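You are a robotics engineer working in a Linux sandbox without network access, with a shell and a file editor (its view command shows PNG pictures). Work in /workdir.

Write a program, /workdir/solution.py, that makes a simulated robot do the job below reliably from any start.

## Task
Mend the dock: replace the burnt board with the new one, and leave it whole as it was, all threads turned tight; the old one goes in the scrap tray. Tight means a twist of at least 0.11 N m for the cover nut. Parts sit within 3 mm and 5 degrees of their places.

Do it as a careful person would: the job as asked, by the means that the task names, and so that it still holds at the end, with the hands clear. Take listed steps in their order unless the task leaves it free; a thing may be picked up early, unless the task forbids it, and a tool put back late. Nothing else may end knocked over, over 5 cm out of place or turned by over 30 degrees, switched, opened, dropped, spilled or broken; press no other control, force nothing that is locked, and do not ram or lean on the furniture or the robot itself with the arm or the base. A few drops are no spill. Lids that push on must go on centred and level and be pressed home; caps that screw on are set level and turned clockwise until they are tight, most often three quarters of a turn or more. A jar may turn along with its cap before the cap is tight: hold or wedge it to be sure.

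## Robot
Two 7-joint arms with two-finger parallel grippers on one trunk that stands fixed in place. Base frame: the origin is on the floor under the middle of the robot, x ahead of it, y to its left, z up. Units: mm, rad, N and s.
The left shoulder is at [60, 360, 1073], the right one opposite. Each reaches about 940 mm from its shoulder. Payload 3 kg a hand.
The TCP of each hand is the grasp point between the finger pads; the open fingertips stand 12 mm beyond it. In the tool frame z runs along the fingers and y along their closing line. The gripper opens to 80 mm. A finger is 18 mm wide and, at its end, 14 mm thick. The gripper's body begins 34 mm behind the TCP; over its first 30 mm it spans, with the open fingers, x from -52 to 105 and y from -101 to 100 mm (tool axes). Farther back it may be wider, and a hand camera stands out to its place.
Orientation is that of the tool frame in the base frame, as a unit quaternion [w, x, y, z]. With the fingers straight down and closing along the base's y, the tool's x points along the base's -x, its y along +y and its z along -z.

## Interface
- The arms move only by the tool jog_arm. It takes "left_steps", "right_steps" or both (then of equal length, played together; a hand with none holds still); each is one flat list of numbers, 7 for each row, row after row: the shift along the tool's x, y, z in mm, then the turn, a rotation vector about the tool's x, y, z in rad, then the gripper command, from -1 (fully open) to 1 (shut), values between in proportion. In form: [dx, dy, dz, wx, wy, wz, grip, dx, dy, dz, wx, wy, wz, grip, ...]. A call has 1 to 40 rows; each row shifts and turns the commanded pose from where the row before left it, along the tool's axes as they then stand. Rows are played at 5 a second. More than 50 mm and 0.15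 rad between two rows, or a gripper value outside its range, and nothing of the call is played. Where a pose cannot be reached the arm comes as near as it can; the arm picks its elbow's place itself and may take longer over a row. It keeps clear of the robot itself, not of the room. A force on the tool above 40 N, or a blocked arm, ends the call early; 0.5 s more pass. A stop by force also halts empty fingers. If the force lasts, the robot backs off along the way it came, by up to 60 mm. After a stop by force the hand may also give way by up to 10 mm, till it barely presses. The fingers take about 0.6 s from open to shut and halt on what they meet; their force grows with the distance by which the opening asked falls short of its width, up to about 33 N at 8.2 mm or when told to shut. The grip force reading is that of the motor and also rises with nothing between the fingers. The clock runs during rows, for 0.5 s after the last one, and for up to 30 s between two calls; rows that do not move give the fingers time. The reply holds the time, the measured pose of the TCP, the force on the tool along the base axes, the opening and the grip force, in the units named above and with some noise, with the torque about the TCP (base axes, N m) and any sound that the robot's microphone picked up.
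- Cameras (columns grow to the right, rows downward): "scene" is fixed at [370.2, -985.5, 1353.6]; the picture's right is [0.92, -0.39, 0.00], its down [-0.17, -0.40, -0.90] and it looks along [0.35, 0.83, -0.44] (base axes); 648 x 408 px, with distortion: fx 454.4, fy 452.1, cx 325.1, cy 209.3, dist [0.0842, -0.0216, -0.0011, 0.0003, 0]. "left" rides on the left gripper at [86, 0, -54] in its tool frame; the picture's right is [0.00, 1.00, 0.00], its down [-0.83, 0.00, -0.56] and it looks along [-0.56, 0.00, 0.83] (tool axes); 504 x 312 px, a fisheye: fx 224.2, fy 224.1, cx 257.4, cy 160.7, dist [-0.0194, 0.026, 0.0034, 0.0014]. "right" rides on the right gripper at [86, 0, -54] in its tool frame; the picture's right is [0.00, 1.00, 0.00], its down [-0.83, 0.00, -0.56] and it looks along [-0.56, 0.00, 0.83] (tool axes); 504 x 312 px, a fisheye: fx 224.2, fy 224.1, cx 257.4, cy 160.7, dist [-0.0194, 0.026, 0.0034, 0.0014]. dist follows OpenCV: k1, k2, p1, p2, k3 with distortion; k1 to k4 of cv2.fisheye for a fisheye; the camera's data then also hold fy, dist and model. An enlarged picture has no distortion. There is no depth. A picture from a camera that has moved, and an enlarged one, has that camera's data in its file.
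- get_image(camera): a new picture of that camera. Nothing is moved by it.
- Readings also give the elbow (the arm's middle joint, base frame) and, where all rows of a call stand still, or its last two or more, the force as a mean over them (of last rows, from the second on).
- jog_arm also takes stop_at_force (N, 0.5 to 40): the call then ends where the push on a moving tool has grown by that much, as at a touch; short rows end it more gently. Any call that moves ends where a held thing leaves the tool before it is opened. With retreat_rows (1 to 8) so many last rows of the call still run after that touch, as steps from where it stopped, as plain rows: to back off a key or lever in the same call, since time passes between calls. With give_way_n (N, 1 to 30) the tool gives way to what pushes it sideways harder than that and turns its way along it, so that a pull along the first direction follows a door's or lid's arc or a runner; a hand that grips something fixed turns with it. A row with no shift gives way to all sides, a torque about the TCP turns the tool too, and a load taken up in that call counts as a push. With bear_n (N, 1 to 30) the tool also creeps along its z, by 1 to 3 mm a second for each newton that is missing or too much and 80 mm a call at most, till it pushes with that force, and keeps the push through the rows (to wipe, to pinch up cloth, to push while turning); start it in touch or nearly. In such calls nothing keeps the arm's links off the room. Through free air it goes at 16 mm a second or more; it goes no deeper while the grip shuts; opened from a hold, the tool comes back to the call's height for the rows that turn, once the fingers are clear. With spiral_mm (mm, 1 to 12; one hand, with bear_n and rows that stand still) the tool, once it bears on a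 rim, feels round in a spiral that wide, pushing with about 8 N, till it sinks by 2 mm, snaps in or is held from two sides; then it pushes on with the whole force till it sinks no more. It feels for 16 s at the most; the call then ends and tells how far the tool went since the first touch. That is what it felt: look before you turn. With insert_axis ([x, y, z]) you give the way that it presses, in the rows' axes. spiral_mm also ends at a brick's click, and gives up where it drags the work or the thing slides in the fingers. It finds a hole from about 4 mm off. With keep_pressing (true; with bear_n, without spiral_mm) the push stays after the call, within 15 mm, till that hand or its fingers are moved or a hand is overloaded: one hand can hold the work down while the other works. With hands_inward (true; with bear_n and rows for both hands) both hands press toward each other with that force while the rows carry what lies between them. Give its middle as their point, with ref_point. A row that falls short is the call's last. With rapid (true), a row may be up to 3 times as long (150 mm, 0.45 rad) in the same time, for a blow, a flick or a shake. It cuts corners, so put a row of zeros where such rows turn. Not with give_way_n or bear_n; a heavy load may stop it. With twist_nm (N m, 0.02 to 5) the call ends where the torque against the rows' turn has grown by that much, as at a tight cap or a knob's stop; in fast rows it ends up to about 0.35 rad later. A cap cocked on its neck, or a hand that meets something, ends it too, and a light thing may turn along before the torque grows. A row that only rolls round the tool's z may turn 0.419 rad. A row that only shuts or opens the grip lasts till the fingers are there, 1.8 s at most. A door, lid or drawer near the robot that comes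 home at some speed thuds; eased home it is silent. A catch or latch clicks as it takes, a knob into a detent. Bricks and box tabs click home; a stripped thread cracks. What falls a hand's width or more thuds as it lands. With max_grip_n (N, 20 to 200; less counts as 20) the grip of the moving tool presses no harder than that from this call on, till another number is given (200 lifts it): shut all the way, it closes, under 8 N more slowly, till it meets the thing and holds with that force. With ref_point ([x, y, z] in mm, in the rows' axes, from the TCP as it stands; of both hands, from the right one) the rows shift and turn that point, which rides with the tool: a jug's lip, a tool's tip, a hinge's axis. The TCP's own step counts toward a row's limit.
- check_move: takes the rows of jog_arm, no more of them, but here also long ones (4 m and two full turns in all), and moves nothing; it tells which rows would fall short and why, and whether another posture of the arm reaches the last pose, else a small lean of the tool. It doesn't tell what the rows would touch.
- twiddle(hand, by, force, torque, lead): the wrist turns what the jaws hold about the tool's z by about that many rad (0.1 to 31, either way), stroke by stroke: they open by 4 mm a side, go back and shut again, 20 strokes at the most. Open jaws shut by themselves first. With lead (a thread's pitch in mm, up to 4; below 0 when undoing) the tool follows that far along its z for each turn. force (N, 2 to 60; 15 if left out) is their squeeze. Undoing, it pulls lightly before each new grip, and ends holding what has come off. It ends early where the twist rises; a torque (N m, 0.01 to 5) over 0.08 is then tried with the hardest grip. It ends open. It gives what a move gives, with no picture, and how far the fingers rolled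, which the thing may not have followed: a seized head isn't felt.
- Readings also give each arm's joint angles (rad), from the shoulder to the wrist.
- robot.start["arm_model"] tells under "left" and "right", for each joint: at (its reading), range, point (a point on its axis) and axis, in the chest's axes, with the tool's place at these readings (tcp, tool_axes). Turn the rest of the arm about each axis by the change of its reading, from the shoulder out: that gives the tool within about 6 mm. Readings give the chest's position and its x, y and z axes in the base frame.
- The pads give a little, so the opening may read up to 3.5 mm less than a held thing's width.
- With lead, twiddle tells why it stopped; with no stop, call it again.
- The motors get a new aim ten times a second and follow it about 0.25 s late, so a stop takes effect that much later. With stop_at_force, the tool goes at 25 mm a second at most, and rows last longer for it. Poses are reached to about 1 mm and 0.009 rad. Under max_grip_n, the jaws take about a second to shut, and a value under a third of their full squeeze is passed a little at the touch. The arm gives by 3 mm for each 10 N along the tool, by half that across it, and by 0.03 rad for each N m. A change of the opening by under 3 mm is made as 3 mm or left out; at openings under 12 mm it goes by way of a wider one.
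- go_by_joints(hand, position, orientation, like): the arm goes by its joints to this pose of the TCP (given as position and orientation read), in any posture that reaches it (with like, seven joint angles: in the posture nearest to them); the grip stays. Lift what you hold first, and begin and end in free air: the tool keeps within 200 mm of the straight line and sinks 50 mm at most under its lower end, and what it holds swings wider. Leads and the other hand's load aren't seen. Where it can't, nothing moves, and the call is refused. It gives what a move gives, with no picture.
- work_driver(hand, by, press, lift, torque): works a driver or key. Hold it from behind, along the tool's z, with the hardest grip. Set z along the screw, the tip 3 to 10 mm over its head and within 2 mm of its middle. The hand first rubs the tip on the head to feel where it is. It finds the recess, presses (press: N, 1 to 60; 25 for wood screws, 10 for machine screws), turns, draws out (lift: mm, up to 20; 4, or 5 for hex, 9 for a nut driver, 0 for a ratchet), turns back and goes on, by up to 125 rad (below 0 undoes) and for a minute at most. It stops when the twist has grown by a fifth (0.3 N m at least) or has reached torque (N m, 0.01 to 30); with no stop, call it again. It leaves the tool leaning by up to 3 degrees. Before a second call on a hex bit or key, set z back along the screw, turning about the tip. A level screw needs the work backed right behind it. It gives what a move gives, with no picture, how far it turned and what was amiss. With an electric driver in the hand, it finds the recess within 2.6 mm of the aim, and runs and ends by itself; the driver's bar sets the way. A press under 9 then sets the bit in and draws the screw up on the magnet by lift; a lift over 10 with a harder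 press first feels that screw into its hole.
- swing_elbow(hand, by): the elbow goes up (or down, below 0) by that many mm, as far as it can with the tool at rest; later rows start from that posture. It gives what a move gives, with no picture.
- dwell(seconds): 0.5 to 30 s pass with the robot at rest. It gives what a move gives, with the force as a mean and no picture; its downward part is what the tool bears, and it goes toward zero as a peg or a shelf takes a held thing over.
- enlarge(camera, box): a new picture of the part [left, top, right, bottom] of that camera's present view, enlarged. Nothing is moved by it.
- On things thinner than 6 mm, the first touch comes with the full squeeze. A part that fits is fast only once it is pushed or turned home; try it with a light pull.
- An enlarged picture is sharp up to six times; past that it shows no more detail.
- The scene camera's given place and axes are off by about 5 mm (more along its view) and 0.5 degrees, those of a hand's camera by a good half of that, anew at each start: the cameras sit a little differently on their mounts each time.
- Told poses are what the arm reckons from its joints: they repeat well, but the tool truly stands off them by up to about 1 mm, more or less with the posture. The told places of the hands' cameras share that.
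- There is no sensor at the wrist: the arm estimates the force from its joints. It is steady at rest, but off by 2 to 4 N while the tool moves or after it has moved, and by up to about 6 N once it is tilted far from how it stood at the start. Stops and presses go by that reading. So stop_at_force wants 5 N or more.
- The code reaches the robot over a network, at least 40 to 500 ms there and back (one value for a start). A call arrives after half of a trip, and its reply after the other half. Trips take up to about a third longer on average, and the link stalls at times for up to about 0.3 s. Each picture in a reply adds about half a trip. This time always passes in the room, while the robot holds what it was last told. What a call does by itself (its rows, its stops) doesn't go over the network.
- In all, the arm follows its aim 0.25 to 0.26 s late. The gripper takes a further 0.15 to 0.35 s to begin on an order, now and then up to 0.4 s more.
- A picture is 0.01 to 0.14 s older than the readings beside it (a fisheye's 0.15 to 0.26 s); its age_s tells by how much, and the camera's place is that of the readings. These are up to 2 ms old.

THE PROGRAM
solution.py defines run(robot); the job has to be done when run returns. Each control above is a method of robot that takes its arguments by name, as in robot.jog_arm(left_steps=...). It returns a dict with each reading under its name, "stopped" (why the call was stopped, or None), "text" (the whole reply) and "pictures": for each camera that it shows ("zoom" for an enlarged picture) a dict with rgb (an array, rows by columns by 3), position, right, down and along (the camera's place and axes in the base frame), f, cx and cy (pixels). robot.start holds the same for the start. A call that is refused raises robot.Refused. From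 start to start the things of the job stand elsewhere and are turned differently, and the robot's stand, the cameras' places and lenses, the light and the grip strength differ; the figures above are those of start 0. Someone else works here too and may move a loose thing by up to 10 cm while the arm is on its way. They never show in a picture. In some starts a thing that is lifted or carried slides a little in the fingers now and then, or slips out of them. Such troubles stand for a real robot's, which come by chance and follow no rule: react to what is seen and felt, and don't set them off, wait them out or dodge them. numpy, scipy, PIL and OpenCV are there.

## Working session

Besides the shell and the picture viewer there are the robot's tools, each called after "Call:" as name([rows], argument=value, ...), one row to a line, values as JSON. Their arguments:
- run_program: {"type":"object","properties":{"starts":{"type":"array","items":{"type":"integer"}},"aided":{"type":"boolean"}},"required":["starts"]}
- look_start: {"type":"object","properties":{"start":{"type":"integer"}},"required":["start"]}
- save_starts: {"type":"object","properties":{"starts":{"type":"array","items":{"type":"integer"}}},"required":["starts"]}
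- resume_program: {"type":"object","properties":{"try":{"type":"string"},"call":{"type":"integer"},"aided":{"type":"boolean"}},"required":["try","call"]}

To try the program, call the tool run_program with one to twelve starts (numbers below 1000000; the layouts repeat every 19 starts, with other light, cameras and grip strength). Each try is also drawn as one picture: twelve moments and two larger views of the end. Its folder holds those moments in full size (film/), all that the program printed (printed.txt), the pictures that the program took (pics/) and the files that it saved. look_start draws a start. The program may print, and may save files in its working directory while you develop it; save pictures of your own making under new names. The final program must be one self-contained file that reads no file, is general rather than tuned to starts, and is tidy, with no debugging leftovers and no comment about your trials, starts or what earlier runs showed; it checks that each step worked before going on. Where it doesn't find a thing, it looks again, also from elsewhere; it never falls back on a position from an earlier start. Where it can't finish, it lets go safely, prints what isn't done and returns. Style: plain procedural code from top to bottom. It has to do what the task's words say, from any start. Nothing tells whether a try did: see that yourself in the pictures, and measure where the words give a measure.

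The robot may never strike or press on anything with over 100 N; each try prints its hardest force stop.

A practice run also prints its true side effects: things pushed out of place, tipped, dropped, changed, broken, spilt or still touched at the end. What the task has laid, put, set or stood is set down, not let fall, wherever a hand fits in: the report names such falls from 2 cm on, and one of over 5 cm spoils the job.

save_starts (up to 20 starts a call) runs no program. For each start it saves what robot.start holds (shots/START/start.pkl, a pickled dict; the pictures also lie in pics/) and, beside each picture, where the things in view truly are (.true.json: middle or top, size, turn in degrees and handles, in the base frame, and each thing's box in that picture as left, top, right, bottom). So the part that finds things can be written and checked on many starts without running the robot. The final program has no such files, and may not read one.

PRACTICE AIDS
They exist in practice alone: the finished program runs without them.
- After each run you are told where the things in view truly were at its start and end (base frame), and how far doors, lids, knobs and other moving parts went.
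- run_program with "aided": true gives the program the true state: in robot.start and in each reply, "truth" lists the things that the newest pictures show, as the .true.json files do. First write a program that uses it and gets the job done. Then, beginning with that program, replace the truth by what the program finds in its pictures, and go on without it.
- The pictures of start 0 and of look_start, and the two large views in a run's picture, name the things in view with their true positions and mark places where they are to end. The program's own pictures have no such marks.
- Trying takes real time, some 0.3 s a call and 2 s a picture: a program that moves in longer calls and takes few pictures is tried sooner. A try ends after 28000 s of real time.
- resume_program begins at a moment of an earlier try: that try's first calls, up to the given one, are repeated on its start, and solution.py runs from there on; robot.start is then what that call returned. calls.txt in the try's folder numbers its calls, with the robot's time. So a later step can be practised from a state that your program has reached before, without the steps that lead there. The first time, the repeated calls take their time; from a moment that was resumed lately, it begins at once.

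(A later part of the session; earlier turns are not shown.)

Call:
run_program(starts=[5,17,18,22,23,25,27,28,31,35,21,26], aided=true)

```text
start 5: the program ran to its end; ended at 2124 s after 716 calls; force stops 0; side effects: none; picture: runs/023_start5/film.png
truly, at the start (base frame, mm): dock housing middle [612.0, 59.0, 881.0], turned -96.0 degrees; new board middle [630.0, 251.0, 872.0], turned -40.0 degrees; dock cover middle [612.0, 59.0, 904.0], turned -96.0 degrees; cover nut middle [618.0, 115.0, 902.0], turned -96.0 degrees; cover nut middle [607.0, 4.0, 902.0], turned -96.0 degrees; scrap tray top [594.0, -91.0, 862.0], turned 90.0 degrees; foam pad middle [616.0, 201.0, 862.0], turned -91.0 degrees; scrap tray middle [594.0, -91.0, 870.0], turned 90.0 degrees; printed spacer block middle [820.0, 250.0, 857.0], turned -85.0 degrees; cover glass middle [820.0, 410.0, 851.0], turned -94.0 degrees; repair mat middle [614.0, 41.0, 854.0], turned -91.0 degrees; dock leaflet middle [616.0, -490.0, 983.0], turned -91.0 degrees; needle file middle [781.0, 9.0, 855.0], turned -90.0 degrees; steel parts dish middle [950.0, 250.0, 871.0], turned -90.0 degrees; sanding block middle [940.0, 390.0, 865.0], turned -86.0 degrees; keyboard circuit board middle [846.0, 23.0, 857.0], turned -88.0 degrees
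truly, at the end (base frame, mm): dock housing middle [609.0, 59.0, 881.0], turned -92.0 degrees; dock cover middle [609.0, 59.0, 904.0], turned -92.0 degrees; cover nut middle [611.0, 115.0, 902.0], turned 51.0 degrees; cover nut middle [607.0, 3.0, 902.0], turned -160.0 degrees; burnt board middle [598.0, -95.0, 870.0], turned -97.0 degrees; scrap tray top [594.0, -91.0, 862.0], turned 90.0 degrees; dock leaflet middle [616.0, -490.0, 983.0], turned -91.0 degrees
truly, parts that move: escape key switch slides from 0 (shut) to 0 (open) mm: -0 at the start, -0 to -0 on the way, -0 at the end; tilde key switch slides from 0 (shut) to 0 (open) mm: -0 at the start, -0 to -0 on the way, -0 at the end; tab key switch slides from 0 (shut) to 0 (open) mm: -0 at the start, -0 to -0 on the way, -0 at the end; quote key switch slides from 0 (shut) to 0 (open) mm: -0 at the start, -0 to -0 on the way, -0 at the end; menu key switch slides from 0 (shut) to 0 (open) mm: -0 at the start, -0 to -0 on the way, -0 at the end; one key switch slides from 0 (shut) to 0 (open) mm: -0 at the start, -0 to -0 on the way, -0 at the end; alcohol spray trigger turns from 0 (shut) to 20 (open) degrees: -0 at the start, -0 to -0 on the way, -0 at the end
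DROP ('left nut', ('unscrew', 'left nut')) row 10 at 574.0 196.1 887.6 y6.8 t0.2 c50
Setback: the left nut slipped out of the fingers.
DROP ('cover', ('set_aside', 'cover')) row 9 at 631.6 188.3 935.6 y-95.4 t0.2 c104
Setback: the cover slipped out of the fingers.
DROP ('new board', ('fit', 'new board')) row 5 at 622.2 190.1 915.1 y-58.0 t7.0 c203
Setback: the new board slipped out of the fingers.
Setback: the left nut lies otherwise than planned for.
DROP ('left nut', ('screw_on', 'left nut')) row 2 at 563.4 151.8 920.0 y0.0 t3.4 c330
Setback: the left nut slipped out of the fingers.
Setback: the left nut lies otherwise than planned for.
Setback: the left nut did not stay where it was to be turned over.
Setback: the fingers met something on their way down to the left nut.
Setback: the left nut did not stay where it was to be turned over.
Setback: the fingers met something on their way down to the left nut.
Setback: the left nut slipped out of the fingers.
Setback: the left nut slipped out of the fingers.
DROP ('right nut', ('screw_on', 'right nut')) row 12 at 636.1 68.9 933.8 y-0.1 t0.1 c638
Setback: the right nut slipped out of the fingers.
The dock is mended.
real 2214

start 17: the program ran to its end; ended at 2272 s after 861 calls; force stops 1, the hardest at 40 N; side effects: none; picture: runs/023_start17/film.png
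truly, at the start (base frame, mm): dock housing middle [670.0, 168.0, 881.0], turned -95.0 degrees; new board middle [723.0, 297.0, 871.0], turned 40.0 degrees; dock cover middle [670.0, 168.0, 904.0], turned -95.0 degrees; cover nut middle [674.0, 224.0, 902.0], turned -95.0 degrees; cover nut middle [665.0, 112.0, 902.0], turned -95.0 degrees; scrap tray top [673.0, 1.0, 862.0], turned -93.0 degrees; scrap tray middle [673.0, 1.0, 870.0], turned -93.0 degrees; foam pad middle [690.0, 329.0, 862.0], turned -93.0 degrees; repair mat middle [682.0, 169.0, 854.0], turned -93.0 degrees; dock leaflet middle [686.0, -315.0, 983.0], turned -95.0 degrees
truly, at the end (base frame, mm): dock housing middle [669.0, 169.0, 881.0], turned -94.0 degrees; dock cover middle [669.0, 169.0, 904.0], turned -94.0 degrees; cover nut middle [673.0, 225.0, 902.0], turned -146.0 degrees; cover nut middle [711.0, 547.0, 855.0], turned 111.0 degrees; burnt board middle [678.0, -4.0, 870.0], turned -89.0 degrees; scrap tray top [674.0, 1.0, 862.0], turned -93.0 degrees; dock leaflet middle [686.0, -315.0, 983.0], turned -95.0 degrees
truly, parts that move: escape key switch slides from 0 (shut) to 0 (open) mm: -0 at the start, -0 to -0 on the way, -0 at the end; tilde key switch slides from 0 (shut) to 0 (open) mm: -0 at the start, -0 to -0 on the way, -0 at the end; rewind key switch slides from 0 (shut) to 0 (open) mm: -0 at the start, -0 to -0 on the way, -0 at the end; tab key switch slides from 0 (shut) to 0 (open) mm: -0 at the start, -0 to -0 on the way, -0 at the end; menu key switch slides from 0 (shut) to 0 (open) mm: -0 at the start, -0 to -0 on the way, -0 at the end; quote key switch slides from 0 (shut) to 0 (open) mm: -0 at the start, -0 to -0 on the way, -0 at the end; up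 key switch slides from 0 (shut) to 0 (open) mm: -0 at the start, -0 to -0 on the way, -0 at the end; quieter key switch slides from 0 (shut) to 0 (open) mm: -0 at the start, -0 to -0 on the way, -0 at the end
432.4 896.3 y-94.1 t0.3 c311
Setback: the cover slipped out of the fingers.
DROP ('left nut', ('screw_on', 'left nut')) row 6 at 664.8 250.6 924.9 y0.3 t0.1 c360
Setback: the left nut slipped out of the fingers.
DROP ('right nut', ('screw_on', 'right nut')) row 21 at 653.5 397.1 885.9 y55.0 t6.0 c424
Setback: the right nut slipped out of the fingers.
Setback: the right nut did not stay where it was to be turned over.
Setback: the right nut did not stay where it was to be turned over.
Setback: the right nut did not stay where it was to be turned over.
Setback: the right nut did not stay where it was to be turned over.
Setback: the right nut did not stay where it was to be turned over.
Setback: the right nut did not stay where it was to be turned over.
Setback: the right nut did not stay where it was to be turned over.
Setback: the right nut did not stay where it was to be turned over.
Setback: the right nut did not stay where it was to be turned over.
Setback: the right nut did not stay where it was to be turned over.
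Setback: the right nut did not stay where it was to be turned over.
Stopped: the right nut could not be handled. Not done: tighten the right nut; check the scrap tray.
real 2368

start 18: the program ran to its end; ended at 1616 s after 484 calls; force stops 0; side effects: none; picture: runs/023_start18/film.png
truly, at the start (base frame, mm): dock housing middle [617.0, -7.0, 881.0], turned -84.0 degrees; new board middle [584.0, 159.0, 872.0], turned 159.0 degrees; dock cover middle [617.0, -7.0, 904.0], turned -84.0 degrees; cover nut middle [611.0, 49.0, 902.0], turned -84.0 degrees; cover nut middle [623.0, -62.0, 902.0], turned -84.0 degrees; scrap tray top [616.0, -155.0, 862.0], turned -89.0 degrees; dock leaflet middle [645.0, -481.0, 983.0], turned -92.0 degrees; scrap tray middle [616.0, -155.0, 870.0], turned -89.0 degrees; foam pad middle [608.0, 172.0, 862.0], turned -89.0 degrees; printed spacer block middle [820.0, 250.0, 857.0], turned -85.0 degrees; cover glass middle [820.0, 410.0, 851.0], turned -94.0 degrees; soldering iron cord middle [901.0, -447.0, 857.0]; repair mat middle [612.0, 13.0, 854.0], turned -89.0 degrees
truly, at the end (base frame, mm): dock housing middle [614.0, -6.0, 881.0], turned -83.0 degrees; dock cover middle [614.0, -6.0, 904.0], turned -83.0 degrees; cover nut middle [607.0, 50.0, 902.0], turned -111.0 degrees; cover nut middle [621.0, -62.0, 902.0], turned -133.0 degrees; burnt board middle [624.0, -159.0, 870.0], turned -90.0 degrees; scrap tray top [616.0, -155.0, 862.0], turned -89.0 degrees; dock leaflet middle [645.0, -481.0, 983.0], turned -92.0 degrees
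truly, parts that move: escape key switch slides from 0 (shut) to 0 (open) mm: -0 at the start, -0 to -0 on the way, -0 at the end; tilde key switch slides from 0 (shut) to 0 (open) mm: -0 at the start, -0 to -0 on the way, -0 at the end; rewind key switch slides from 0 (shut) to 0 (open) mm: -0 at the start, -0 to -0 on the way, -0 at the end; tab key switch slides from 0 (shut) to 0 (open) mm: -0 at the start, -0 to -0 on the way, -0 at the end; quote key switch slides from 0 (shut) to 0 (open) mm: -0 at the start, -0 to -0 on the way, -0 at the end; function key switch slides from 0 (shut) to 0 (open) mm: -0 at the start, -0 to -0 on the way, -0 at the end; shift key switch slides from 0 (shut) to 0 (open) mm: -0 at the start, -0 to -0 on the way, -0 at the end; q key switch slides from 0 (shut) to 0 (open) mm: -0 at the start, -0 to -0 on the way, -0 at the end
DROP ('left nut', ('unscrew', 'left nut')) row 9 at 705.7 61.4 884.2 y19.2 t0.4 c50
Setback: the left nut slipped out of the fingers.
DROP ('cover', ('set_aside', 'cover')) row 27 at 615.3 306.1 894.9 y-83.5 t0.0 c103
Setback: the cover slipped out of the fingers.
DROP ('shield', ('set_aside', 'shield')) row 14 at 604.2 136.9 916.7 y-83.8 t0.1 c125
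Setback: the shield slipped out of the fingers.
DROP ('shield', ('fit', 'shield')) row 35 at 609.7 30.2 939.9 y-84.0 t0.2 c235
Setback: the shield slipped out of the fingers.
Setback: the shield slipped out of the fingers.
DROP ('left nut', ('screw_on', 'left nut')) row 3 at 663.9 56.4 916.8 y-0.1 t0.1 c367
Setback: the left nut slipped out of the fingers.
DROP ('right nut', ('screw_on', 'right nut')) row 4 at 654.5 82.5 916.2 y-0.0 t0.1 c433
Setback: the right nut slipped out of the fingers.
The dock is mended.
real 1812

start 22: the program ran to its end; ended at 951 s after 296 calls; force stops 0; side effects: none; picture: runs/023_start22/film.png
truly, at the start (base frame, mm): dock housing middle [744.0, 137.0, 881.0], turned -85.0 degrees; new board middle [788.0, 355.0, 866.0], turned 14.0 degrees; dock cover middle [744.0, 137.0, 904.0], turned -85.0 degrees; cover nut middle [739.0, 193.0, 902.0], turned -85.0 degrees; cover nut middle [749.0, 81.0, 902.0], turned -85.0 degrees; scrap tray top [746.0, -9.0, 862.0], turned 179.0 degrees; foam pad middle [723.0, 290.0, 862.0], turned -88.0 degrees; scrap tray middle [746.0, -9.0, 870.0], turned 179.0 degrees; dock leaflet middle [721.0, -356.0, 983.0], turned -89.0 degrees; repair mat middle [728.0, 130.0, 854.0], turned -88.0 degrees
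truly, at the end (base frame, mm): dock housing middle [744.0, 137.0, 881.0], turned -85.0 degrees; new board middle [788.0, 355.0, 866.0], turned 14.0 degrees; shield can middle [641.0, 418.0, 863.0], turned -84.0 degrees; dock cover middle [732.0, 491.0, 861.0], turned -85.0 degrees; cover nut middle [678.0, 209.0, 866.0], turned -96.0 degrees; cover nut middle [657.0, 131.0, 863.0], turned -81.0 degrees; burnt board middle [743.0, 97.0, 893.0], turned -83.0 degrees; scrap tray top [746.0, -9.0, 862.0], turned 179.0 degrees; dock leaflet middle [721.0, -356.0, 983.0], turned -89.0 degrees
truly, parts that move: function key switch slides from 0 (shut) to 0 (open) mm: -0 at the start, -0 to -0 on the way, -0 at the end; quote key switch slides from 0 (shut) to 0 (open) mm: -0 at the start, -0 to -0 on the way, -0 at the end; tilde key switch slides from 0 (shut) to 0 (open) mm: -0 at the start, -0 to -0 on the way, -0 at the end; shift key switch slides from 0 (shut) to 0 (open) mm: -0 at the start, -0 to -0 on the way, -0 at the end; tab key switch slides from 0 (shut) to 0 (open) mm: -0 at the start, -0 to -0 on the way, -0 at the end; escape key switch slides from 0 (shut) to 0 (open) mm: -0 at the start, -0 to -0 on the way, -0 at the end; a key switch slides from 0 (shut) to 0 (open) mm: -0 at the start, -0 to -0 on the way, -0 at the end; control key switch slides from 0 (shut) to 0 (open) mm: -0 at the start, -0 to -0 on the way, -0 at the end
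DROP ('left nut', ('unscrew', 'left nut')) row 9 at 678.1 157.0 915.9 y35.3 t0.5 c48
Setback: the left nut slipped out of the fingers.
DROP ('right nut', ('unscrew', 'right nut')) row 14 at 648.4 136.3 883.3 y0.2 t0.3 c80
Setback: the right nut slipped out of the fingers.
DROP ('cover', ('set_aside', 'cover')) row 19 at 707.2 353.0 895.9 y-84.3 t0.2 c106
Setback: the cover slipped out of the fingers.
DROP ('shield', ('set_aside', 'shield')) row 14 at 700.1 258.2 911.2 y-84.7 t0.0 c151
Setback: the shield slipped out of the fingers.
DROP ('burnt board', ('scrap', 'burnt board')) row 7 at 737.8 61.9 931.7 y-87.0 t0.3 c204
Setback: the burnt board slipped out of the fingers.
Stopped: the burnt board was not found. Not done: scrap the burnt board; fit the new board; put back the shield; put back the cover; tighten the left nut; tighten the right nut; check the scrap tray.
real 1093

start 23: the program ran to its end; ended at 1512 s after 456 calls; force stops 1, the hardest at 40 N; side effects: none; picture: runs/023_start23/film.png
truly, at the start (base frame, mm): dock housing middle [794.0, 198.0, 881.0], turned -90.0 degrees; new board middle [867.0, 351.0, 866.0], turned -77.0 degrees; dock cover middle [794.0, 198.0, 904.0], turned -90.0 degrees; cover nut middle [793.0, 254.0, 902.0], turned -90.0 degrees; cover nut middle [794.0, 142.0, 902.0], turned -90.0 degrees; scrap tray top [768.0, 50.0, 862.0], turned -175.0 degrees; dock leaflet middle [771.0, -380.0, 983.0], turned -91.0 degrees; foam pad middle [791.0, 332.0, 862.0], turned -94.0 degrees; scrap tray middle [768.0, 50.0, 870.0], turned -175.0 degrees; repair mat middle [781.0, 173.0, 854.0], turned -94.0 degrees
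truly, at the end (base frame, mm): dock housing middle [794.0, 198.0, 881.0], turned -90.0 degrees; dock cover middle [795.0, 199.0, 904.0], turned -90.0 degrees; cover nut middle [794.0, 254.0, 902.0], turned 22.0 degrees; cover nut middle [795.0, 142.0, 902.0], turned -154.0 degrees; burnt board middle [779.0, 51.0, 870.0], turned -91.0 degrees; scrap tray top [768.0, 50.0, 862.0], turned -175.0 degrees; dock leaflet middle [771.0, -380.0, 983.0], turned -91.0 degrees
truly, parts that move: escape key switch slides from 0 (shut) to 0 (open) mm: -0 at the start, -0 to -0 on the way, -0 at the end; tilde key switch slides from 0 (shut) to 0 (open) mm: -0 at the start, -0 to -0 on the way, -0 at the end; tab key switch slides from 0 (shut) to 0 (open) mm: -0 at the start, -0 to -0 on the way, -0 at the end; rewind key switch slides from 0 (shut) to 0 (open) mm: -0 at the start, -0 to -0 on the way, -0 at the end; quote key switch slides from 0 (shut) to 0 (open) mm: -0 at the start, -0 to -0 on the way, -0 at the end; menu key switch slides from 0 (shut) to 0 (open) mm: -0 at the start, -0 to -0 on the way, -0 at the end; up key switch slides from 0 (shut) to 0 (open) mm: -0 at the start, -0 to -0 on the way, -0 at the end; quieter key switch slides from 0 (shut) to 0 (open) mm: -0 at the start, -0 to -0 on the way, -0 at the end
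DROP ('left nut', ('unscrew', 'left nut')) row 6 at 743.3 218.3 935.9 y43.7 t0.1 c49
Setback: the left nut slipped out of the fingers.
DROP ('burnt board', ('scrap', 'burnt board')) row 17 at 780.2 52.9 911.4 y-90.3 t0.2 c180
Setback: the burnt board slipped out of the fingers.
DROP ('shield', ('fit', 'shield')) row 9 at 741.5 347.4 901.4 y-90.0 t0.4 c230
Setback: the shield slipped out of the fingers.
Setback: the fingers met something on their way down to the left nut.
Setback: the right nut lies otherwise than planned for.
DROP ('right nut', ('screw_on', 'right nut')) row 6 at 710.9 228.8 888.7 y-0.2 t0.2 c402
Setback: the right nut slipped out of the fingers.
The dock is mended.
real 1714

start 25: the program ran to its end; ended at 2026 s after 602 calls; force stops 0; side effects: none; picture: runs/023_start25/film.png
truly, at the start (base frame, mm): dock housing middle [674.0, 34.0, 881.0], turned -93.0 degrees; new board middle [774.0, -7.0, 864.0], turned -166.0 degrees; dock cover middle [674.0, 34.0, 904.0], turned -93.0 degrees; cover nut middle [677.0, 90.0, 902.0], turned -93.0 degrees; cover nut middle [671.0, -22.0, 902.0], turned -93.0 degrees; scrap tray top [720.0, -134.0, 862.0], turned 61.0 degrees; foam pad middle [689.0, 162.0, 862.0], turned -94.0 degrees; scrap tray middle [720.0, -134.0, 870.0], turned 61.0 degrees; printed spacer block middle [870.0, 250.0, 857.0], turned -85.0 degrees; cover glass middle [870.0, 410.0, 851.0], turned -94.0 degrees; repair mat middle [676.0, 3.0, 854.0], turned -94.0 degrees; dock leaflet middle [681.0, -497.0, 983.0], turned -89.0 degrees; audio board middle [860.0, 570.0, 853.0], turned -96.0 degrees
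truly, at the end (base frame, mm): dock housing middle [671.0, 35.0, 881.0], turned -94.0 degrees; dock cover middle [671.0, 35.0, 904.0], turned -94.0 degrees; cover nut middle [675.0, 91.0, 902.0], turned -107.0 degrees; cover nut middle [667.0, -21.0, 902.0], turned 156.0 degrees; burnt board middle [720.0, -133.0, 870.0], turned 105.0 degrees; scrap tray top [720.0, -134.0, 862.0], turned 61.0 degrees; dock leaflet middle [681.0, -497.0, 983.0], turned -89.0 degrees
truly, parts that move: escape key switch slides from 0 (shut) to 0 (open) mm: -0 at the start, -0 to -0 on the way, -0 at the end; tilde key switch slides from 0 (shut) to 0 (open) mm: -0 at the start, -0 to -0 on the way, -0 at the end; tab key switch slides from 0 (shut) to 0 (open) mm: -0 at the start, -0 to -0 on the way, -0 at the end; quote key switch slides from 0 (shut) to 0 (open) mm: -0 at the start, -0 to -0 on the way, -0 at the end; rewind key switch slides from 0 (shut) to 0 (open) mm: -0 at the start, -0 to -0 on the way, -0 at the end; shift key switch slides from 0 (shut) to 0 (open) mm: -0 at the start, -0 to -0 on the way, -0 at the end; function key switch slides from 0 (shut) to 0 (open) mm: -0 at the start, -0 to -0 on the way, -0 at the end; menu key switch slides from 0 (shut) to 0 (open) mm: -0 at the start, -0 to -0 on the way, -0 at the end
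DROP ('left nut', ('unscrew', 'left nut')) row 21 at 620.0 -104.1 884.3 y0.2 t0.3 c89
Setback: the left nut slipped out of the fingers.
DROP ('new board', ('fit', 'new board')) row 13 at 673.2 37.1 916.2 y87.1 t9.8 c237
Setback: the new board slipped out of the fingers.
DROP ('shield', ('fit', 'shield')) row 7 at 628.5 201.0 899.0 y-93.0 t0.3 c312
Setback: the shield slipped out of the fingers.
DROP ('left nut', ('screw_on', 'left nut')) row 9 at 649.8 -13.4 934.9 y0.3 t0.1 c397
Setback: the left nut slipped out of the fingers.
DROP ('right nut', ('screw_on', 'right nut')) row 17 at 679.7 -9.5 934.5 y-0.1 t0.2 c485
Setback: the right nut slipped out of the fingers.
Setback: the right nut lies otherwise than planned for.
The dock is mended.
real 2187

start 27: the program ran to its end; ended at 1466 s after 383 calls; force stops 0; side effects: none; picture: runs/023_start27/film.png
truly, at the start (base frame, mm): dock housing middle [721.0, 21.0, 881.0], turned -90.0 degrees; new board middle [727.0, 281.0, 858.0], turned -156.0 degrees; dock cover middle [721.0, 21.0, 904.0], turned -90.0 degrees; cover nut middle [721.0, 77.0, 902.0], turned -90.0 degrees; cover nut middle [720.0, -35.0, 902.0], turned -90.0 degrees; scrap tray top [690.0, -135.0, 862.0], turned 71.0 degrees; scrap tray middle [690.0, -135.0, 870.0], turned 71.0 degrees; foam pad middle [745.0, 162.0, 862.0], turned -92.0 degrees; dock leaflet middle [750.0, -512.0, 983.0], turned -91.0 degrees; repair mat middle [738.0, 2.0, 854.0], turned -92.0 degrees
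truly, at the end (base frame, mm): dock housing middle [719.0, 19.0, 881.0], turned -92.0 degrees; dock cover middle [719.0, 19.0, 904.0], turned -91.0 degrees; cover nut middle [721.0, 75.0, 902.0], turned -120.0 degrees; cover nut middle [717.0, -37.0, 902.0], turned -23.0 degrees; burnt board middle [681.0, -124.0, 870.0], turned -111.0 degrees; scrap tray top [690.0, -135.0, 862.0], turned 71.0 degrees; dock leaflet middle [750.0, -512.0, 983.0], turned -91.0 degrees
truly, parts that move: tilde key switch slides from 0 (shut) to 0 (open) mm: -0 at the start, -0 to -0 on the way, -0 at the end; escape key switch slides from 0 (shut) to 0 (open) mm: -0 at the start, -0 to -0 on the way, -0 at the end; quote key switch slides from 0 (shut) to 0 (open) mm: -0 at the start, -0 to -0 on the way, -0 at the end; tab key switch slides from 0 (shut) to 0 (open) mm: -0 at the start, -0 to -0 on the way, -0 at the end; function key switch slides from 0 (shut) to 0 (open) mm: -0 at the start, -0 to -0 on the way, -0 at the end; shift key switch slides from 0 (shut) to 0 (open) mm: -0 at the start, -0 to -0 on the way, -0 at the end; control key switch slides from 0 (shut) to 0 (open) mm: -0 at the start, -0 to -0 on the way, -0 at the end
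DROP ('left nut', ('unscrew', 'left nut')) row 11 at 780.9 125.0 884.4 y14.1 t0.2 c48
Setback: the left nut slipped out of the fingers.
DROP ('right nut', ('unscrew', 'right nut')) row 7 at 649.9 4.7 917.6 y21.9 t0.3 c76
Setback: the right nut slipped out of the fingers.
The dock is mended.
real 1620

start 28: the program ran to its end; ended at 1572 s after 422 calls; force stops 0; side effects: none; picture: runs/023_start28/film.png
truly, at the start (base frame, mm): dock housing middle [605.0, 75.0, 881.0], turned -92.0 degrees; new board middle [503.0, 164.0, 866.0], turned 142.0 degrees; dock cover middle [605.0, 75.0, 904.0], turned -92.0 degrees; cover nut middle [607.0, 131.0, 902.0], turned -92.0 degrees; cover nut middle [603.0, 19.0, 902.0], turned -92.0 degrees; scrap tray top [591.0, -127.0, 862.0], turned -90.0 degrees; scrap tray middle [591.0, -127.0, 870.0], turned -90.0 degrees; dock leaflet middle [585.0, -510.0, 983.0], turned -90.0 degrees; foam pad middle [591.0, 201.0, 862.0], turned -90.0 degrees; repair mat middle [591.0, 41.0, 854.0], turned -90.0 degrees; front panel middle [830.0, -83.0, 856.0], turned -86.0 degrees; needle file middle [731.0, 9.0, 855.0], turned -90.0 degrees; antistatic zip bag middle [869.0, -84.0, 857.0], turned -86.0 degrees; soldering mat middle [866.0, -83.0, 853.0], turned -90.0 degrees; keyboard circuit board middle [796.0, 23.0, 857.0], turned -88.0 degrees; soldering iron cord middle [851.0, -447.0, 857.0]
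truly, at the end (base frame, mm): dock housing middle [602.0, 74.0, 881.0], turned -92.0 degrees; dock cover middle [602.0, 74.0, 904.0], turned -92.0 degrees; cover nut middle [604.0, 130.0, 902.0], turned 58.0 degrees; cover nut middle [600.0, 18.0, 902.0], turned -145.0 degrees; burnt board middle [599.0, -131.0, 870.0], turned -94.0 degrees; scrap tray top [591.0, -127.0, 862.0], turned -90.0 degrees; dock leaflet middle [585.0, -510.0, 983.0], turned -90.0 degrees
truly, parts that move: escape key switch slides from 0 (shut) to 0 (open) mm: -0 at the start, -0 to -0 on the way, -0 at the end; tilde key switch slides from 0 (shut) to 0 (open) mm: -0 at the start, -0 to -0 on the way, -0 at the end; rewind key switch slides from 0 (shut) to 0 (open) mm: -0 at the start, -0 to -0 on the way, -0 at the end; tab key switch slides from 0 (shut) to 0 (open) mm: -0 at the start, -0 to -0 on the way, -0 at the end; menu key switch slides from 0 (shut) to 0 (open) mm: -0 at the start, -0 to -0 on the way, -0 at the end; one key switch slides from 0 (shut) to 0 (open) mm: -0 at the start, -0 to -0 on the way, -0 at the end; quote key switch slides from 0 (shut) to 0 (open) mm: -0 at the start, -0 to -0 on the way, -0 at the end; up key switch slides from 0 (shut) to 0 (open) mm: -0 at the start, -0 to -0 on the way, -0 at the end
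DROP ('left nut', ('unscrew', 'left nut')) row 13 at 524.4 81.5 904.1 y12.1 t0.3 c50
Setback: the left nut slipped out of the fingers.
DROP ('cover', ('set_aside', 'cover')) row 21 at 604.5 311.7 893.9 y-91.9 t0.2 c107
Setback: the cover slipped out of the fingers.
DROP ('shield', ('set_aside', 'shield')) row 4 at 604.3 122.6 940.2 y-91.7 t0.2 c129
Setback: the shield slipped out of the fingers.
DROP ('shield', ('fit', 'shield')) row 16 at 603.5 216.9 919.0 y-91.6 t0.2 c241
Setback: the shield slipped out of the fingers.
DROP ('left nut', ('screw_on', 'left nut')) row 6 at 525.8 148.3 883.3 y-0.1 t3.3 c335
Setback: the left nut slipped out of the fingers.
The dock is mended.
real 1792

start 31: the program ran to its end; ended at 1633 s after 499 calls; force stops 0; side effects: none; picture: runs/023_start31/film.png
truly, at the start (base frame, mm): dock housing middle [711.0, 174.0, 881.0], turned -85.0 degrees; new board middle [683.0, 303.0, 871.0], turned -176.0 degrees; dock cover middle [711.0, 174.0, 904.0], turned -85.0 degrees; cover nut middle [706.0, 230.0, 902.0], turned -85.0 degrees; cover nut middle [716.0, 119.0, 902.0], turned -85.0 degrees; scrap tray top [697.0, 27.0, 862.0], turned -91.0 degrees; dock leaflet middle [711.0, -383.0, 983.0], turned -90.0 degrees; scrap tray middle [697.0, 27.0, 870.0], turned -91.0 degrees; foam pad middle [701.0, 355.0, 862.0], turned -91.0 degrees; repair mat middle [699.0, 195.0, 854.0], turned -91.0 degrees
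truly, at the end (base frame, mm): dock housing middle [709.0, 174.0, 881.0], turned -85.0 degrees; dock cover middle [709.0, 174.0, 904.0], turned -85.0 degrees; cover nut middle [704.0, 230.0, 902.0], turned -157.0 degrees; cover nut middle [714.0, 118.0, 902.0], turned -140.0 degrees; burnt board middle [702.0, 23.0, 870.0], turned -95.0 degrees; scrap tray top [697.0, 27.0, 862.0], turned -91.0 degrees; dock leaflet middle [711.0, -383.0, 983.0], turned -90.0 degrees; foam pad middle [701.0, 355.0, 862.0], turned -91.0 degrees
truly, parts that move: tilde key switch slides from 0 (shut) to 0 (open) mm: -0 at the start, -0 to -0 on the way, -0 at the end; escape key switch slides from 0 (shut) to 0 (open) mm: -0 at the start, -0 to -0 on the way, -0 at the end; tab key switch slides from 0 (shut) to 0 (open) mm: -0 at the start, -0 to -0 on the way, -0 at the end; quote key switch slides from 0 (shut) to 0 (open) mm: -0 at the start, -0 to -0 on the way, -0 at the end; shift key switch slides from 0 (shut) to 0 (open) mm: -0 at the start, -0 to -0 on the way, -0 at the end; function key switch slides from 0 (shut) to 0 (open) mm: -0 at the start, -0 to -0 on the way, -0 at the end; rewind key switch slides from 0 (shut) to 0 (open) mm: -0 at the start, -0 to -0 on the way, -0 at the end; one key switch slides from 0 (shut) to 0 (open) mm: -0 at the start, -0 to -0 on the way, -0 at the end
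DROP ('left nut', ('unscrew', 'left nut')) row 10 at 738.8 286.2 883.3 y44.1 t0.4 c51
Setback: the left nut slipped out of the fingers.
DROP ('new board', ('fit', 'new board')) row 3 at 691.2 276.2 929.1 y-160.0 t6.5 c187
Setback: the new board slipped out of the fingers.
Setback: the fingers met something on their way down to the new board.
DROP ('left nut', ('screw_on', 'left nut')) row 8 at 736.2 416.3 883.9 y60.4 t0.2 c331
Setback: the left nut slipped out of the fingers.
DROP ('right nut', ('screw_on', 'right nut')) row 4 at 662.7 95.6 917.4 y-0.2 t0.2 c448
Setback: the right nut slipped out of the fingers.
The dock is mended.
real 1871

start 35: the program ran to its end; ended at 1658 s after 527 calls; force stops 0; side effects: none; picture: runs/023_start35/film.png
truly, at the start (base frame, mm): dock housing middle [634.0, 76.0, 881.0], turned -96.0 degrees; new board middle [585.0, 273.0, 866.0], turned -117.0 degrees; dock cover middle [634.0, 76.0, 904.0], turned -96.0 degrees; cover nut middle [640.0, 132.0, 902.0], turned -96.0 degrees; cover nut middle [628.0, 20.0, 902.0], turned -96.0 degrees; scrap tray top [649.0, -98.0, 862.0], turned 107.0 degrees; foam pad middle [619.0, 204.0, 862.0], turned -91.0 degrees; scrap tray middle [649.0, -98.0, 870.0], turned 107.0 degrees; dock leaflet middle [637.0, -430.0, 983.0], turned -94.0 degrees; repair mat middle [618.0, 44.0, 854.0], turned -91.0 degrees; needle file middle [781.0, 9.0, 855.0], turned -90.0 degrees; printed spacer block middle [820.0, 250.0, 857.0], turned -85.0 degrees
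truly, at the end (base frame, mm): dock housing middle [637.0, 75.0, 881.0], turned -96.0 degrees; dock cover middle [636.0, 75.0, 904.0], turned -96.0 degrees; cover nut middle [642.0, 131.0, 902.0], turned -85.0 degrees; cover nut middle [631.0, 19.0, 902.0], turned -98.0 degrees; burnt board middle [649.0, -98.0, 870.0], turned -87.0 degrees; scrap tray top [650.0, -98.0, 862.0], turned 107.0 degrees; dock leaflet middle [637.0, -430.0, 983.0], turned -94.0 degrees
truly, parts that move: escape key switch slides from 0 (shut) to 0 (open) mm: -0 at the start, -0 to -0 on the way, -0 at the end; tilde key switch slides from 0 (shut) to 0 (open) mm: -0 at the start, -0 to -0 on the way, -0 at the end; rewind key switch slides from 0 (shut) to 0 (open) mm: -0 at the start, -0 to -0 on the way, -0 at the end; tab key switch slides from 0 (shut) to 0 (open) mm: -0 at the start, -0 to -0 on the way, -0 at the end; quote key switch slides from 0 (shut) to 0 (open) mm: -0 at the start, -0 to -0 on the way, -0 at the end; menu key switch slides from 0 (shut) to 0 (open) mm: -0 at the start, -0 to -0 on the way, -0 at the end; one key switch slides from 0 (shut) to 0 (open) mm: -0 at the start, -0 to -0 on the way, -0 at the end; up key switch slides from 0 (shut) to 0 (open) mm: -0 at the start, -0 to -0 on the way, -0 at the end
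DROP ('left nut', ('unscrew', 'left nut')) row 6 at 572.0 94.7 934.2 y28.4 t0.5 c47
Setback: the left nut slipped out of the fingers.
Setback: the right nut slipped out of the fingers.
DROP ('cover', ('set_aside', 'cover')) row 20 at 670.2 294.4 895.1 y-94.1 t0.2 c137
Setback: the cover slipped out of the fingers.
DROP ('shield', ('set_aside', 'shield')) row 24 at 569.2 328.1 908.2 y-94.4 t0.3 c159
Setback: the shield slipped out of the fingers.
DROP ('shield', ('fit', 'shield')) row 9 at 638.7 285.0 922.6 y-94.1 t0.4 c266
Setback: the shield slipped out of the fingers.
DROP ('cover', ('fit', 'cover')) row 15 at 643.5 102.9 935.8 y-94.1 t2.0 c333
Setback: the cover slipped out of the fingers.
Setback: the cover slipped out of the fingers.
Setback: the fingers met something on their way down to the right nut.
Setback: the right nut slipped out of the fingers.
The dock is mended.
real 1832

start 21: the program ran to its end; ended at 844 s after 254 calls; force stops 0; side effects: none; picture: runs/023_start21/film.png
truly, at the start (base frame, mm): dock housing middle [640.0, -55.0, 881.0], turned -97.0 degrees; new board middle [698.0, 86.0, 866.0], turned -105.0 degrees; dock cover middle [640.0, -55.0, 904.0], turned -97.0 degrees; cover nut middle [647.0, 1.0, 902.0], turned -97.0 degrees; cover nut middle [634.0, -110.0, 902.0], turned -97.0 degrees; scrap tray top [626.0, -210.0, 862.0], turned -95.0 degrees; foam pad middle [654.0, 117.0, 862.0], turned -95.0 degrees; printed spacer block middle [820.0, 200.0, 857.0], turned -85.0 degrees; repair mat middle [640.0, -43.0, 854.0], turned -95.0 degrees; scrap tray middle [626.0, -210.0, 870.0], turned -95.0 degrees; needle file middle [781.0, -41.0, 855.0], turned -90.0 degrees; cover glass middle [820.0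, 360.0, 851.0], turned -94.0 degrees; dock leaflet middle [634.0, -588.0, 983.0], turned -94.0 degrees; keyboard circuit board middle [846.0, -27.0, 857.0], turned -88.0 degrees; steel parts dish middle [950.0, 200.0, 871.0], turned -90.0 degrees
truly, at the end (base frame, mm): dock housing middle [641.0, -55.0, 881.0], turned -97.0 degrees; new board middle [641.0, -55.0, 876.0], turned -97.0 degrees; shield can middle [682.0, 64.0, 898.0], turned -6.0 degrees; dock cover middle [646.0, 281.0, 861.0], turned -97.0 degrees; cover nut middle [598.0, 88.0, 863.0], turned -95.0 degrees; cover nut middle [526.0, -31.0, 855.0], turned -99.0 degrees; burnt board middle [613.0, -201.0, 870.0], turned -96.0 degrees; scrap tray top [626.0, -210.0, 862.0], turned -95.0 degrees; dock leaflet middle [634.0, -588.0, 983.0], turned -94.0 degrees
truly, parts that move: quote key switch slides from 0 (shut) to 0 (open) mm: -0 at the start, -0 to -0 on the way, -0 at the end; function key switch slides from 0 (shut) to 0 (open) mm: -0 at the start, -0 to -0 on the way, -0 at the end; tilde key switch slides from 0 (shut) to 0 (open) mm: -0 at the start, -0 to -0 on the way, -0 at the end; tab key switch slides from 0 (shut) to 0 (open) mm: -0 at the start, -0 to -0 on the way, -0 at the end; shift key switch slides from 0 (shut) to 0 (open) mm: -0 at the start, -0 to -0 on the way, -0 at the end; escape key switch slides from 0 (shut) to 0 (open) mm: -0 at the start, -0 to -0 on the way, -0 at the end; one key switch slides from 0 (shut) to 0 (open) mm: -0 at the start, -0 to -0 on the way, -0 at the end; control key switch slides from 0 (shut) to 0 (open) mm: -0 at the start, -0 to -0 on the way, -0 at the end
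DROP ('burnt board', ('scrap', 'burnt board')) row 3 at 634.9 -85.5 933.0 y-96.3 t0.2 c152
Setback: the burnt board slipped out of the fingers.
DROP ('shield', ('fit', 'shield')) row 22 at 663.5 10.0 940.7 y-96.3 t0.1 c231
Setback: the shield slipped out of the fingers.
Stopped: there is no free place for the shield. Not done: put back the shield; put back the cover; tighten the left nut; tighten the right nut; check the scrap tray.
real 977

start 26: the program ran to its end; ended at 959 s after 285 calls; force stops 0; side effects: none; picture: runs/023_start26/film.png
truly, at the start (base frame, mm): dock housing middle [727.0, -22.0, 881.0], turned -89.0 degrees; new board middle [645.0, 121.0, 866.0], turned 22.0 degrees; dock cover middle [727.0, -22.0, 904.0], turned -89.0 degrees; cover nut middle [726.0, 34.0, 902.0], turned -89.0 degrees; cover nut middle [728.0, -78.0, 902.0], turned -89.0 degrees; scrap tray top [744.0, -171.0, 862.0], turned -86.0 degrees; scrap tray middle [744.0, -171.0, 870.0], turned -86.0 degrees; foam pad middle [722.0, 156.0, 862.0], turned -86.0 degrees; dock leaflet middle [732.0, -499.0, 983.0], turned -94.0 degrees; repair mat middle [733.0, -4.0, 854.0], turned -86.0 degrees
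truly, at the end (base frame, mm): dock housing middle [726.0, -21.0, 881.0], turned -89.0 degrees; new board middle [668.0, 99.0, 866.0], turned 1.0 degrees; shield can middle [787.0, 290.0, 863.0], turned -90.0 degrees; dock cover middle [673.0, 315.0, 861.0], turned -89.0 degrees; cover nut middle [775.0, 122.0, 863.0], turned -91.0 degrees; cover nut middle [655.0, -40.0, 863.0], turned 170.0 degrees; burnt board middle [754.0, -175.0, 870.0], turned 97.0 degrees; scrap tray top [744.0, -171.0, 862.0], turned -86.0 degrees; dock leaflet middle [732.0, -499.0, 983.0], turned -94.0 degrees
truly, parts that move: function key switch slides from 0 (shut) to 0 (open) mm: -0 at the start, -0 to -0 on the way, -0 at the end; quote key switch slides from 0 (shut) to 0 (open) mm: -0 at the start, -0 to -0 on the way, -0 at the end; shift key switch slides from 0 (shut) to 0 (open) mm: -0 at the start, -0 to -0 on the way, -0 at the end; tilde key switch slides from 0 (shut) to 0 (open) mm: -0 at the start, -0 to -0 on the way, -0 at the end; tab key switch slides from 0 (shut) to 0 (open) mm: -0 at the start, -0 to -0 on the way, -0 at the end; escape key switch slides from 0 (shut) to 0 (open) mm: -0 at the start, -0 to -0 on the way, -0 at the end
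DROP ('right nut', ('unscrew', 'right nut')) row 22 at 649.6 -35.7 915.0 y64.8 t0.4 c85
Setback: the right nut slipped out of the fingers.
DROP ('burnt board', ('scrap', 'burnt board')) row 2 at 728.4 -31.2 932.3 y75.7 t0.3 c166
Setback: the burnt board slipped out of the fingers.
DROP ('new board', ('fit', 'new board')) row 13 at 710.2 9.8 931.6 y112.7 t0.6 c214
Setback: the new board slipped out of the fingers.
Stopped: the new board could not be measured. Not done: fit the new board; put back the shield; put back the cover; tighten the left nut; tighten the right nut; check the scrap tray.
real 1090
```

```bash
cd /workdir && for r in 17 23; do echo == $r; grep -n -B6 -A3 "40 N\|above 40\|too high\|force on the tool" runs/023_start$r/log.txt | cut -c1-170 | head -30; done; grep -h "stop:" runs/023_*/log.txt | grep -v touch | grep -v "held thing" | cut -c1-170; echo; grep -h -o "q3=[-0-9.]*" runs/023_*/log.txt | cut -c4- | sort -n | awk '{a[NR]=$1} END{print a[1],a[int(NR*.01)],a[int(NR*.1)],a[int(NR*.5)],a[int(NR*.9)],a[int(NR*.99)],a[NR]}'; grep -c unwind runs/023_*/log.txt
```

```text
== 17
70- 559.6      fit v38+39 left nut#3 647.9 69.1 858.2 y101.4 t0.6 s0.50
71- 559.6    > close_on right nut {left turn0 op30 odd3.5 tilt5} [603.5 168.0 858.4 y-0.0 t0.0] False c103 q3=0.23
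72- 570.2     lower left [648.5 73.1 872.4 y-93.5 t4.7] -> -0.24
73- 573.1    > set_down left [603.5 168.0 858.4 y-0.0 t0.0] c110 q3=0.18
74- 583.0        stop: touch  599.2 168.2 871.2 y0.1 t6.0 16.1 F [-1.1, -1.7, 2.2]
75- 583.0     lower left [599.2 168.0 872.2 y-0.0 t5.9] -> -1.02
76: 584.0       stop: the force on the tool passed its limit at 40 N (the readings  598.8 168.0 871.3 y0.1 t6.0 26.8 F [-0.5, -2.0, -1.0]
77- 592.3      fit v40+41 left nut#3 603.4 168.4 858.3 y3.2 t1.3 s0.85
78- 592.3  set_aside -> True
79- 592.3 unscrew -> True
== 23
60- 440.3  twiddle -31 None -17.279 794.4 141.4 913.4 y90.2 t0.4 28.2
61- 512.8  twiddle -31 None -15.708 793.9 141.7 914.7 y90.4 t0.8 28.1
62- 542.9  twiddle -31 it has come off its thread and is still held -6.283 794.4 141.0 919.3 y90.5 t0.7 16.9
63- 542.9  > set_down left [704.7 143.6 859.1 y-0.0 t0.0] c103 q3=-0.23
64- 551.8      stop: touch  704.8 143.3 870.8 y-0.2 t0.2 16.8 F [-0.3, 0.3, -0.6]
65- 551.8   lower left [704.7 143.6 872.6 y-0.0 t0.0] -> -1.77
66: 552.8     stop: the force on the tool passed its limit at 40 N (the readings  704.7 143.3 871.1 y-0.2 t0.3 29.8 F [0.1, -0.7, -0.2]
67- 560.6    fit v35+36 left nut 705.5 143.5 859.4 y-0.2 t0.0 s0.92
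68- 560.6 unscrew -> True
69- 560.6 > set_aside cover c112 q3=0.30
 584.0       stop: the force on the tool passed its limit at 40 N (the readings  598.8 168.0 871.3 y0.1 t6.0 26.8 F [-0.5, -2.0, -1.0]
 552.8     stop: the force on the tool passed its limit at 40 N (the readings  704.7 143.3 871.1 y-0.2 t0.3 29.8 F [0.1, -0.7, -0.2]

-1.95 -1.08 -0.55 0.02 0.35 0.65 0.71
runs/023_start17/log.txt:0
runs/023_start18/log.txt:0
runs/023_start21/log.txt:0
runs/023_start22/log.txt:0
runs/023_start23/log.txt:0
runs/023_start25/log.txt:0
runs/023_start26/log.txt:0
runs/023_start27/log.txt:0
runs/023_start28/log.txt:1
runs/023_start31/log.txt:0
runs/023_start35/log.txt:0
runs/023_start5/log.txt:3
```

```bash
cd /workdir && for r in 5 23 35 31; do echo == $r; grep -B7 "fingers met" runs/023_start$r/log.txt | cut -c1-170; done
```

```text
== 5
1154.2      fit v120+121 left nut#3 612.6 422.1 844.9 y-72.9 t0.2 s0.59
1154.2      fit v120+121 left nut#3 612.2 422.3 844.9 y4.3 t0.3 s0.64
1154.2      fit v120+121 left nut#3 612.4 421.0 849.7 y136.4 t1.1 s0.40
1154.2      fit v120+121 left nut#3 612.3 422.0 844.5 y-32.4 t0.5 s0.62
1154.2    > close_on left nut {left turn0 op30 odd0.0 tilt0} [690.7 421.3 850.4 y90.0 t0.0] False c404 q3=0.55
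1166.1        stop: touch  613.0 422.0 862.3 y-73.0 t0.1 29.9 F [1.9, -1.0, 2.6]
1167.9     lower left [612.6 422.1 858.9 y-72.9 t0.0] -> 3.42
Setback: the fingers met something on their way down to the left nut.
--
1285.8      fit v140+141 left nut#3 689.4 420.8 849.5 y101.6 t1.0 s0.43
1295.4      fit v142+143 left nut#3 690.5 421.9 845.2 y-27.6 t0.4 s0.61
1295.4      fit v142+143 left nut#3 690.4 422.3 845.3 y-10.8 t0.4 s0.61
1295.4      fit v142+143 left nut#3 690.6 421.9 844.8 y-41.8 t0.1 s0.59
1295.4      fit v142+143 left nut#3 689.6 420.9 849.4 y104.6 t1.0 s0.44
1295.4    > close_on left nut {left turn0 op30 odd0.0 tilt0} [600.7 421.3 850.4 y90.0 t0.0] False c469 q3=0.04
1308.2     lower left [690.5 421.9 859.2 y-27.6 t0.0] -> 3.15
Setback: the fingers met something on their way down to the left nut.
== 23
 885.9 fit -> True
 885.9 > screw_on left nut c292 q3=0.22
 887.9    fit v88 cover 796.0 197.8 894.0 y-89.8 t0.6 s0.93
 897.1    fit v89+90 stud 795.6 253.2 897.8 y-89.8 t0.0 s0.89
 905.6    fit v91+92 left nut 704.8 197.4 859.4 y0.0 t0.0 s0.89
 905.6  > close_on left nut {left turn0.0 op30 odd0.0 tilt0} [704.8 197.4 859.4 y0.0 t0.0] True c302 q3=-0.04
 914.1   lower left [704.8 197.4 872.9 y0.0 t0.0] -> 8.51
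Setback: the fingers met something on their way down to the left nut.
== 35
1357.3      fit v140+141 left nut#2 725.8 138.7 849.9 y-138.7 t1.3 s0.77
1357.3      fit v140+141 left nut#2 725.8 138.7 849.9 y-138.7 t1.3 s0.77
1357.3      fit v140+141 left nut#2 726.4 139.6 850.4 y-166.1 t0.2 s0.47
1357.3      fit v140+141 left nut#2 725.8 138.4 848.9 y-96.3 t0.9 s0.49
1357.3    > close_on right nut {left turn0 op30 odd1.5 tilt6} [638.0 423.7 850.5 y90.0 t0.0] False c452 q3=0.39
1367.9        stop: touch  727.3 139.4 870.6 y-138.9 t5.7 29.9 F [2.4, -0.8, 1.2]
1367.9     lower left [726.3 139.1 863.9 y-138.7 t6.0] -> 6.74
Setback: the fingers met something on their way down to the right nut.
== 31
 735.0    fit v60 housing 710.5 175.3 858.8 y-84.1 t0.4 s0.96
 737.4    fit v61 housing 710.7 175.4 858.9 y-84.1 t0.4 s0.96
 741.9    fit v62 new board 687.9 286.7 857.9 y-177.2 t0.5 s0.64
 741.9    fit v62 new board 687.9 286.7 857.9 y-177.2 t0.5 s0.64
 741.9    fit v62 new board 693.5 286.9 859.0 y3.3 t6.8 s0.38
 741.9  > close_on new board {left turn0 op31 odd0.75 tilt3} [687.9 286.7 857.9 y-177.2 t0.0] True c199 q3=0.39
 754.5   lower left [690.6 286.8 874.4 y-177.2 t3.0] -> 3.39
Setback: the fingers met something on their way down to the new board.
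```

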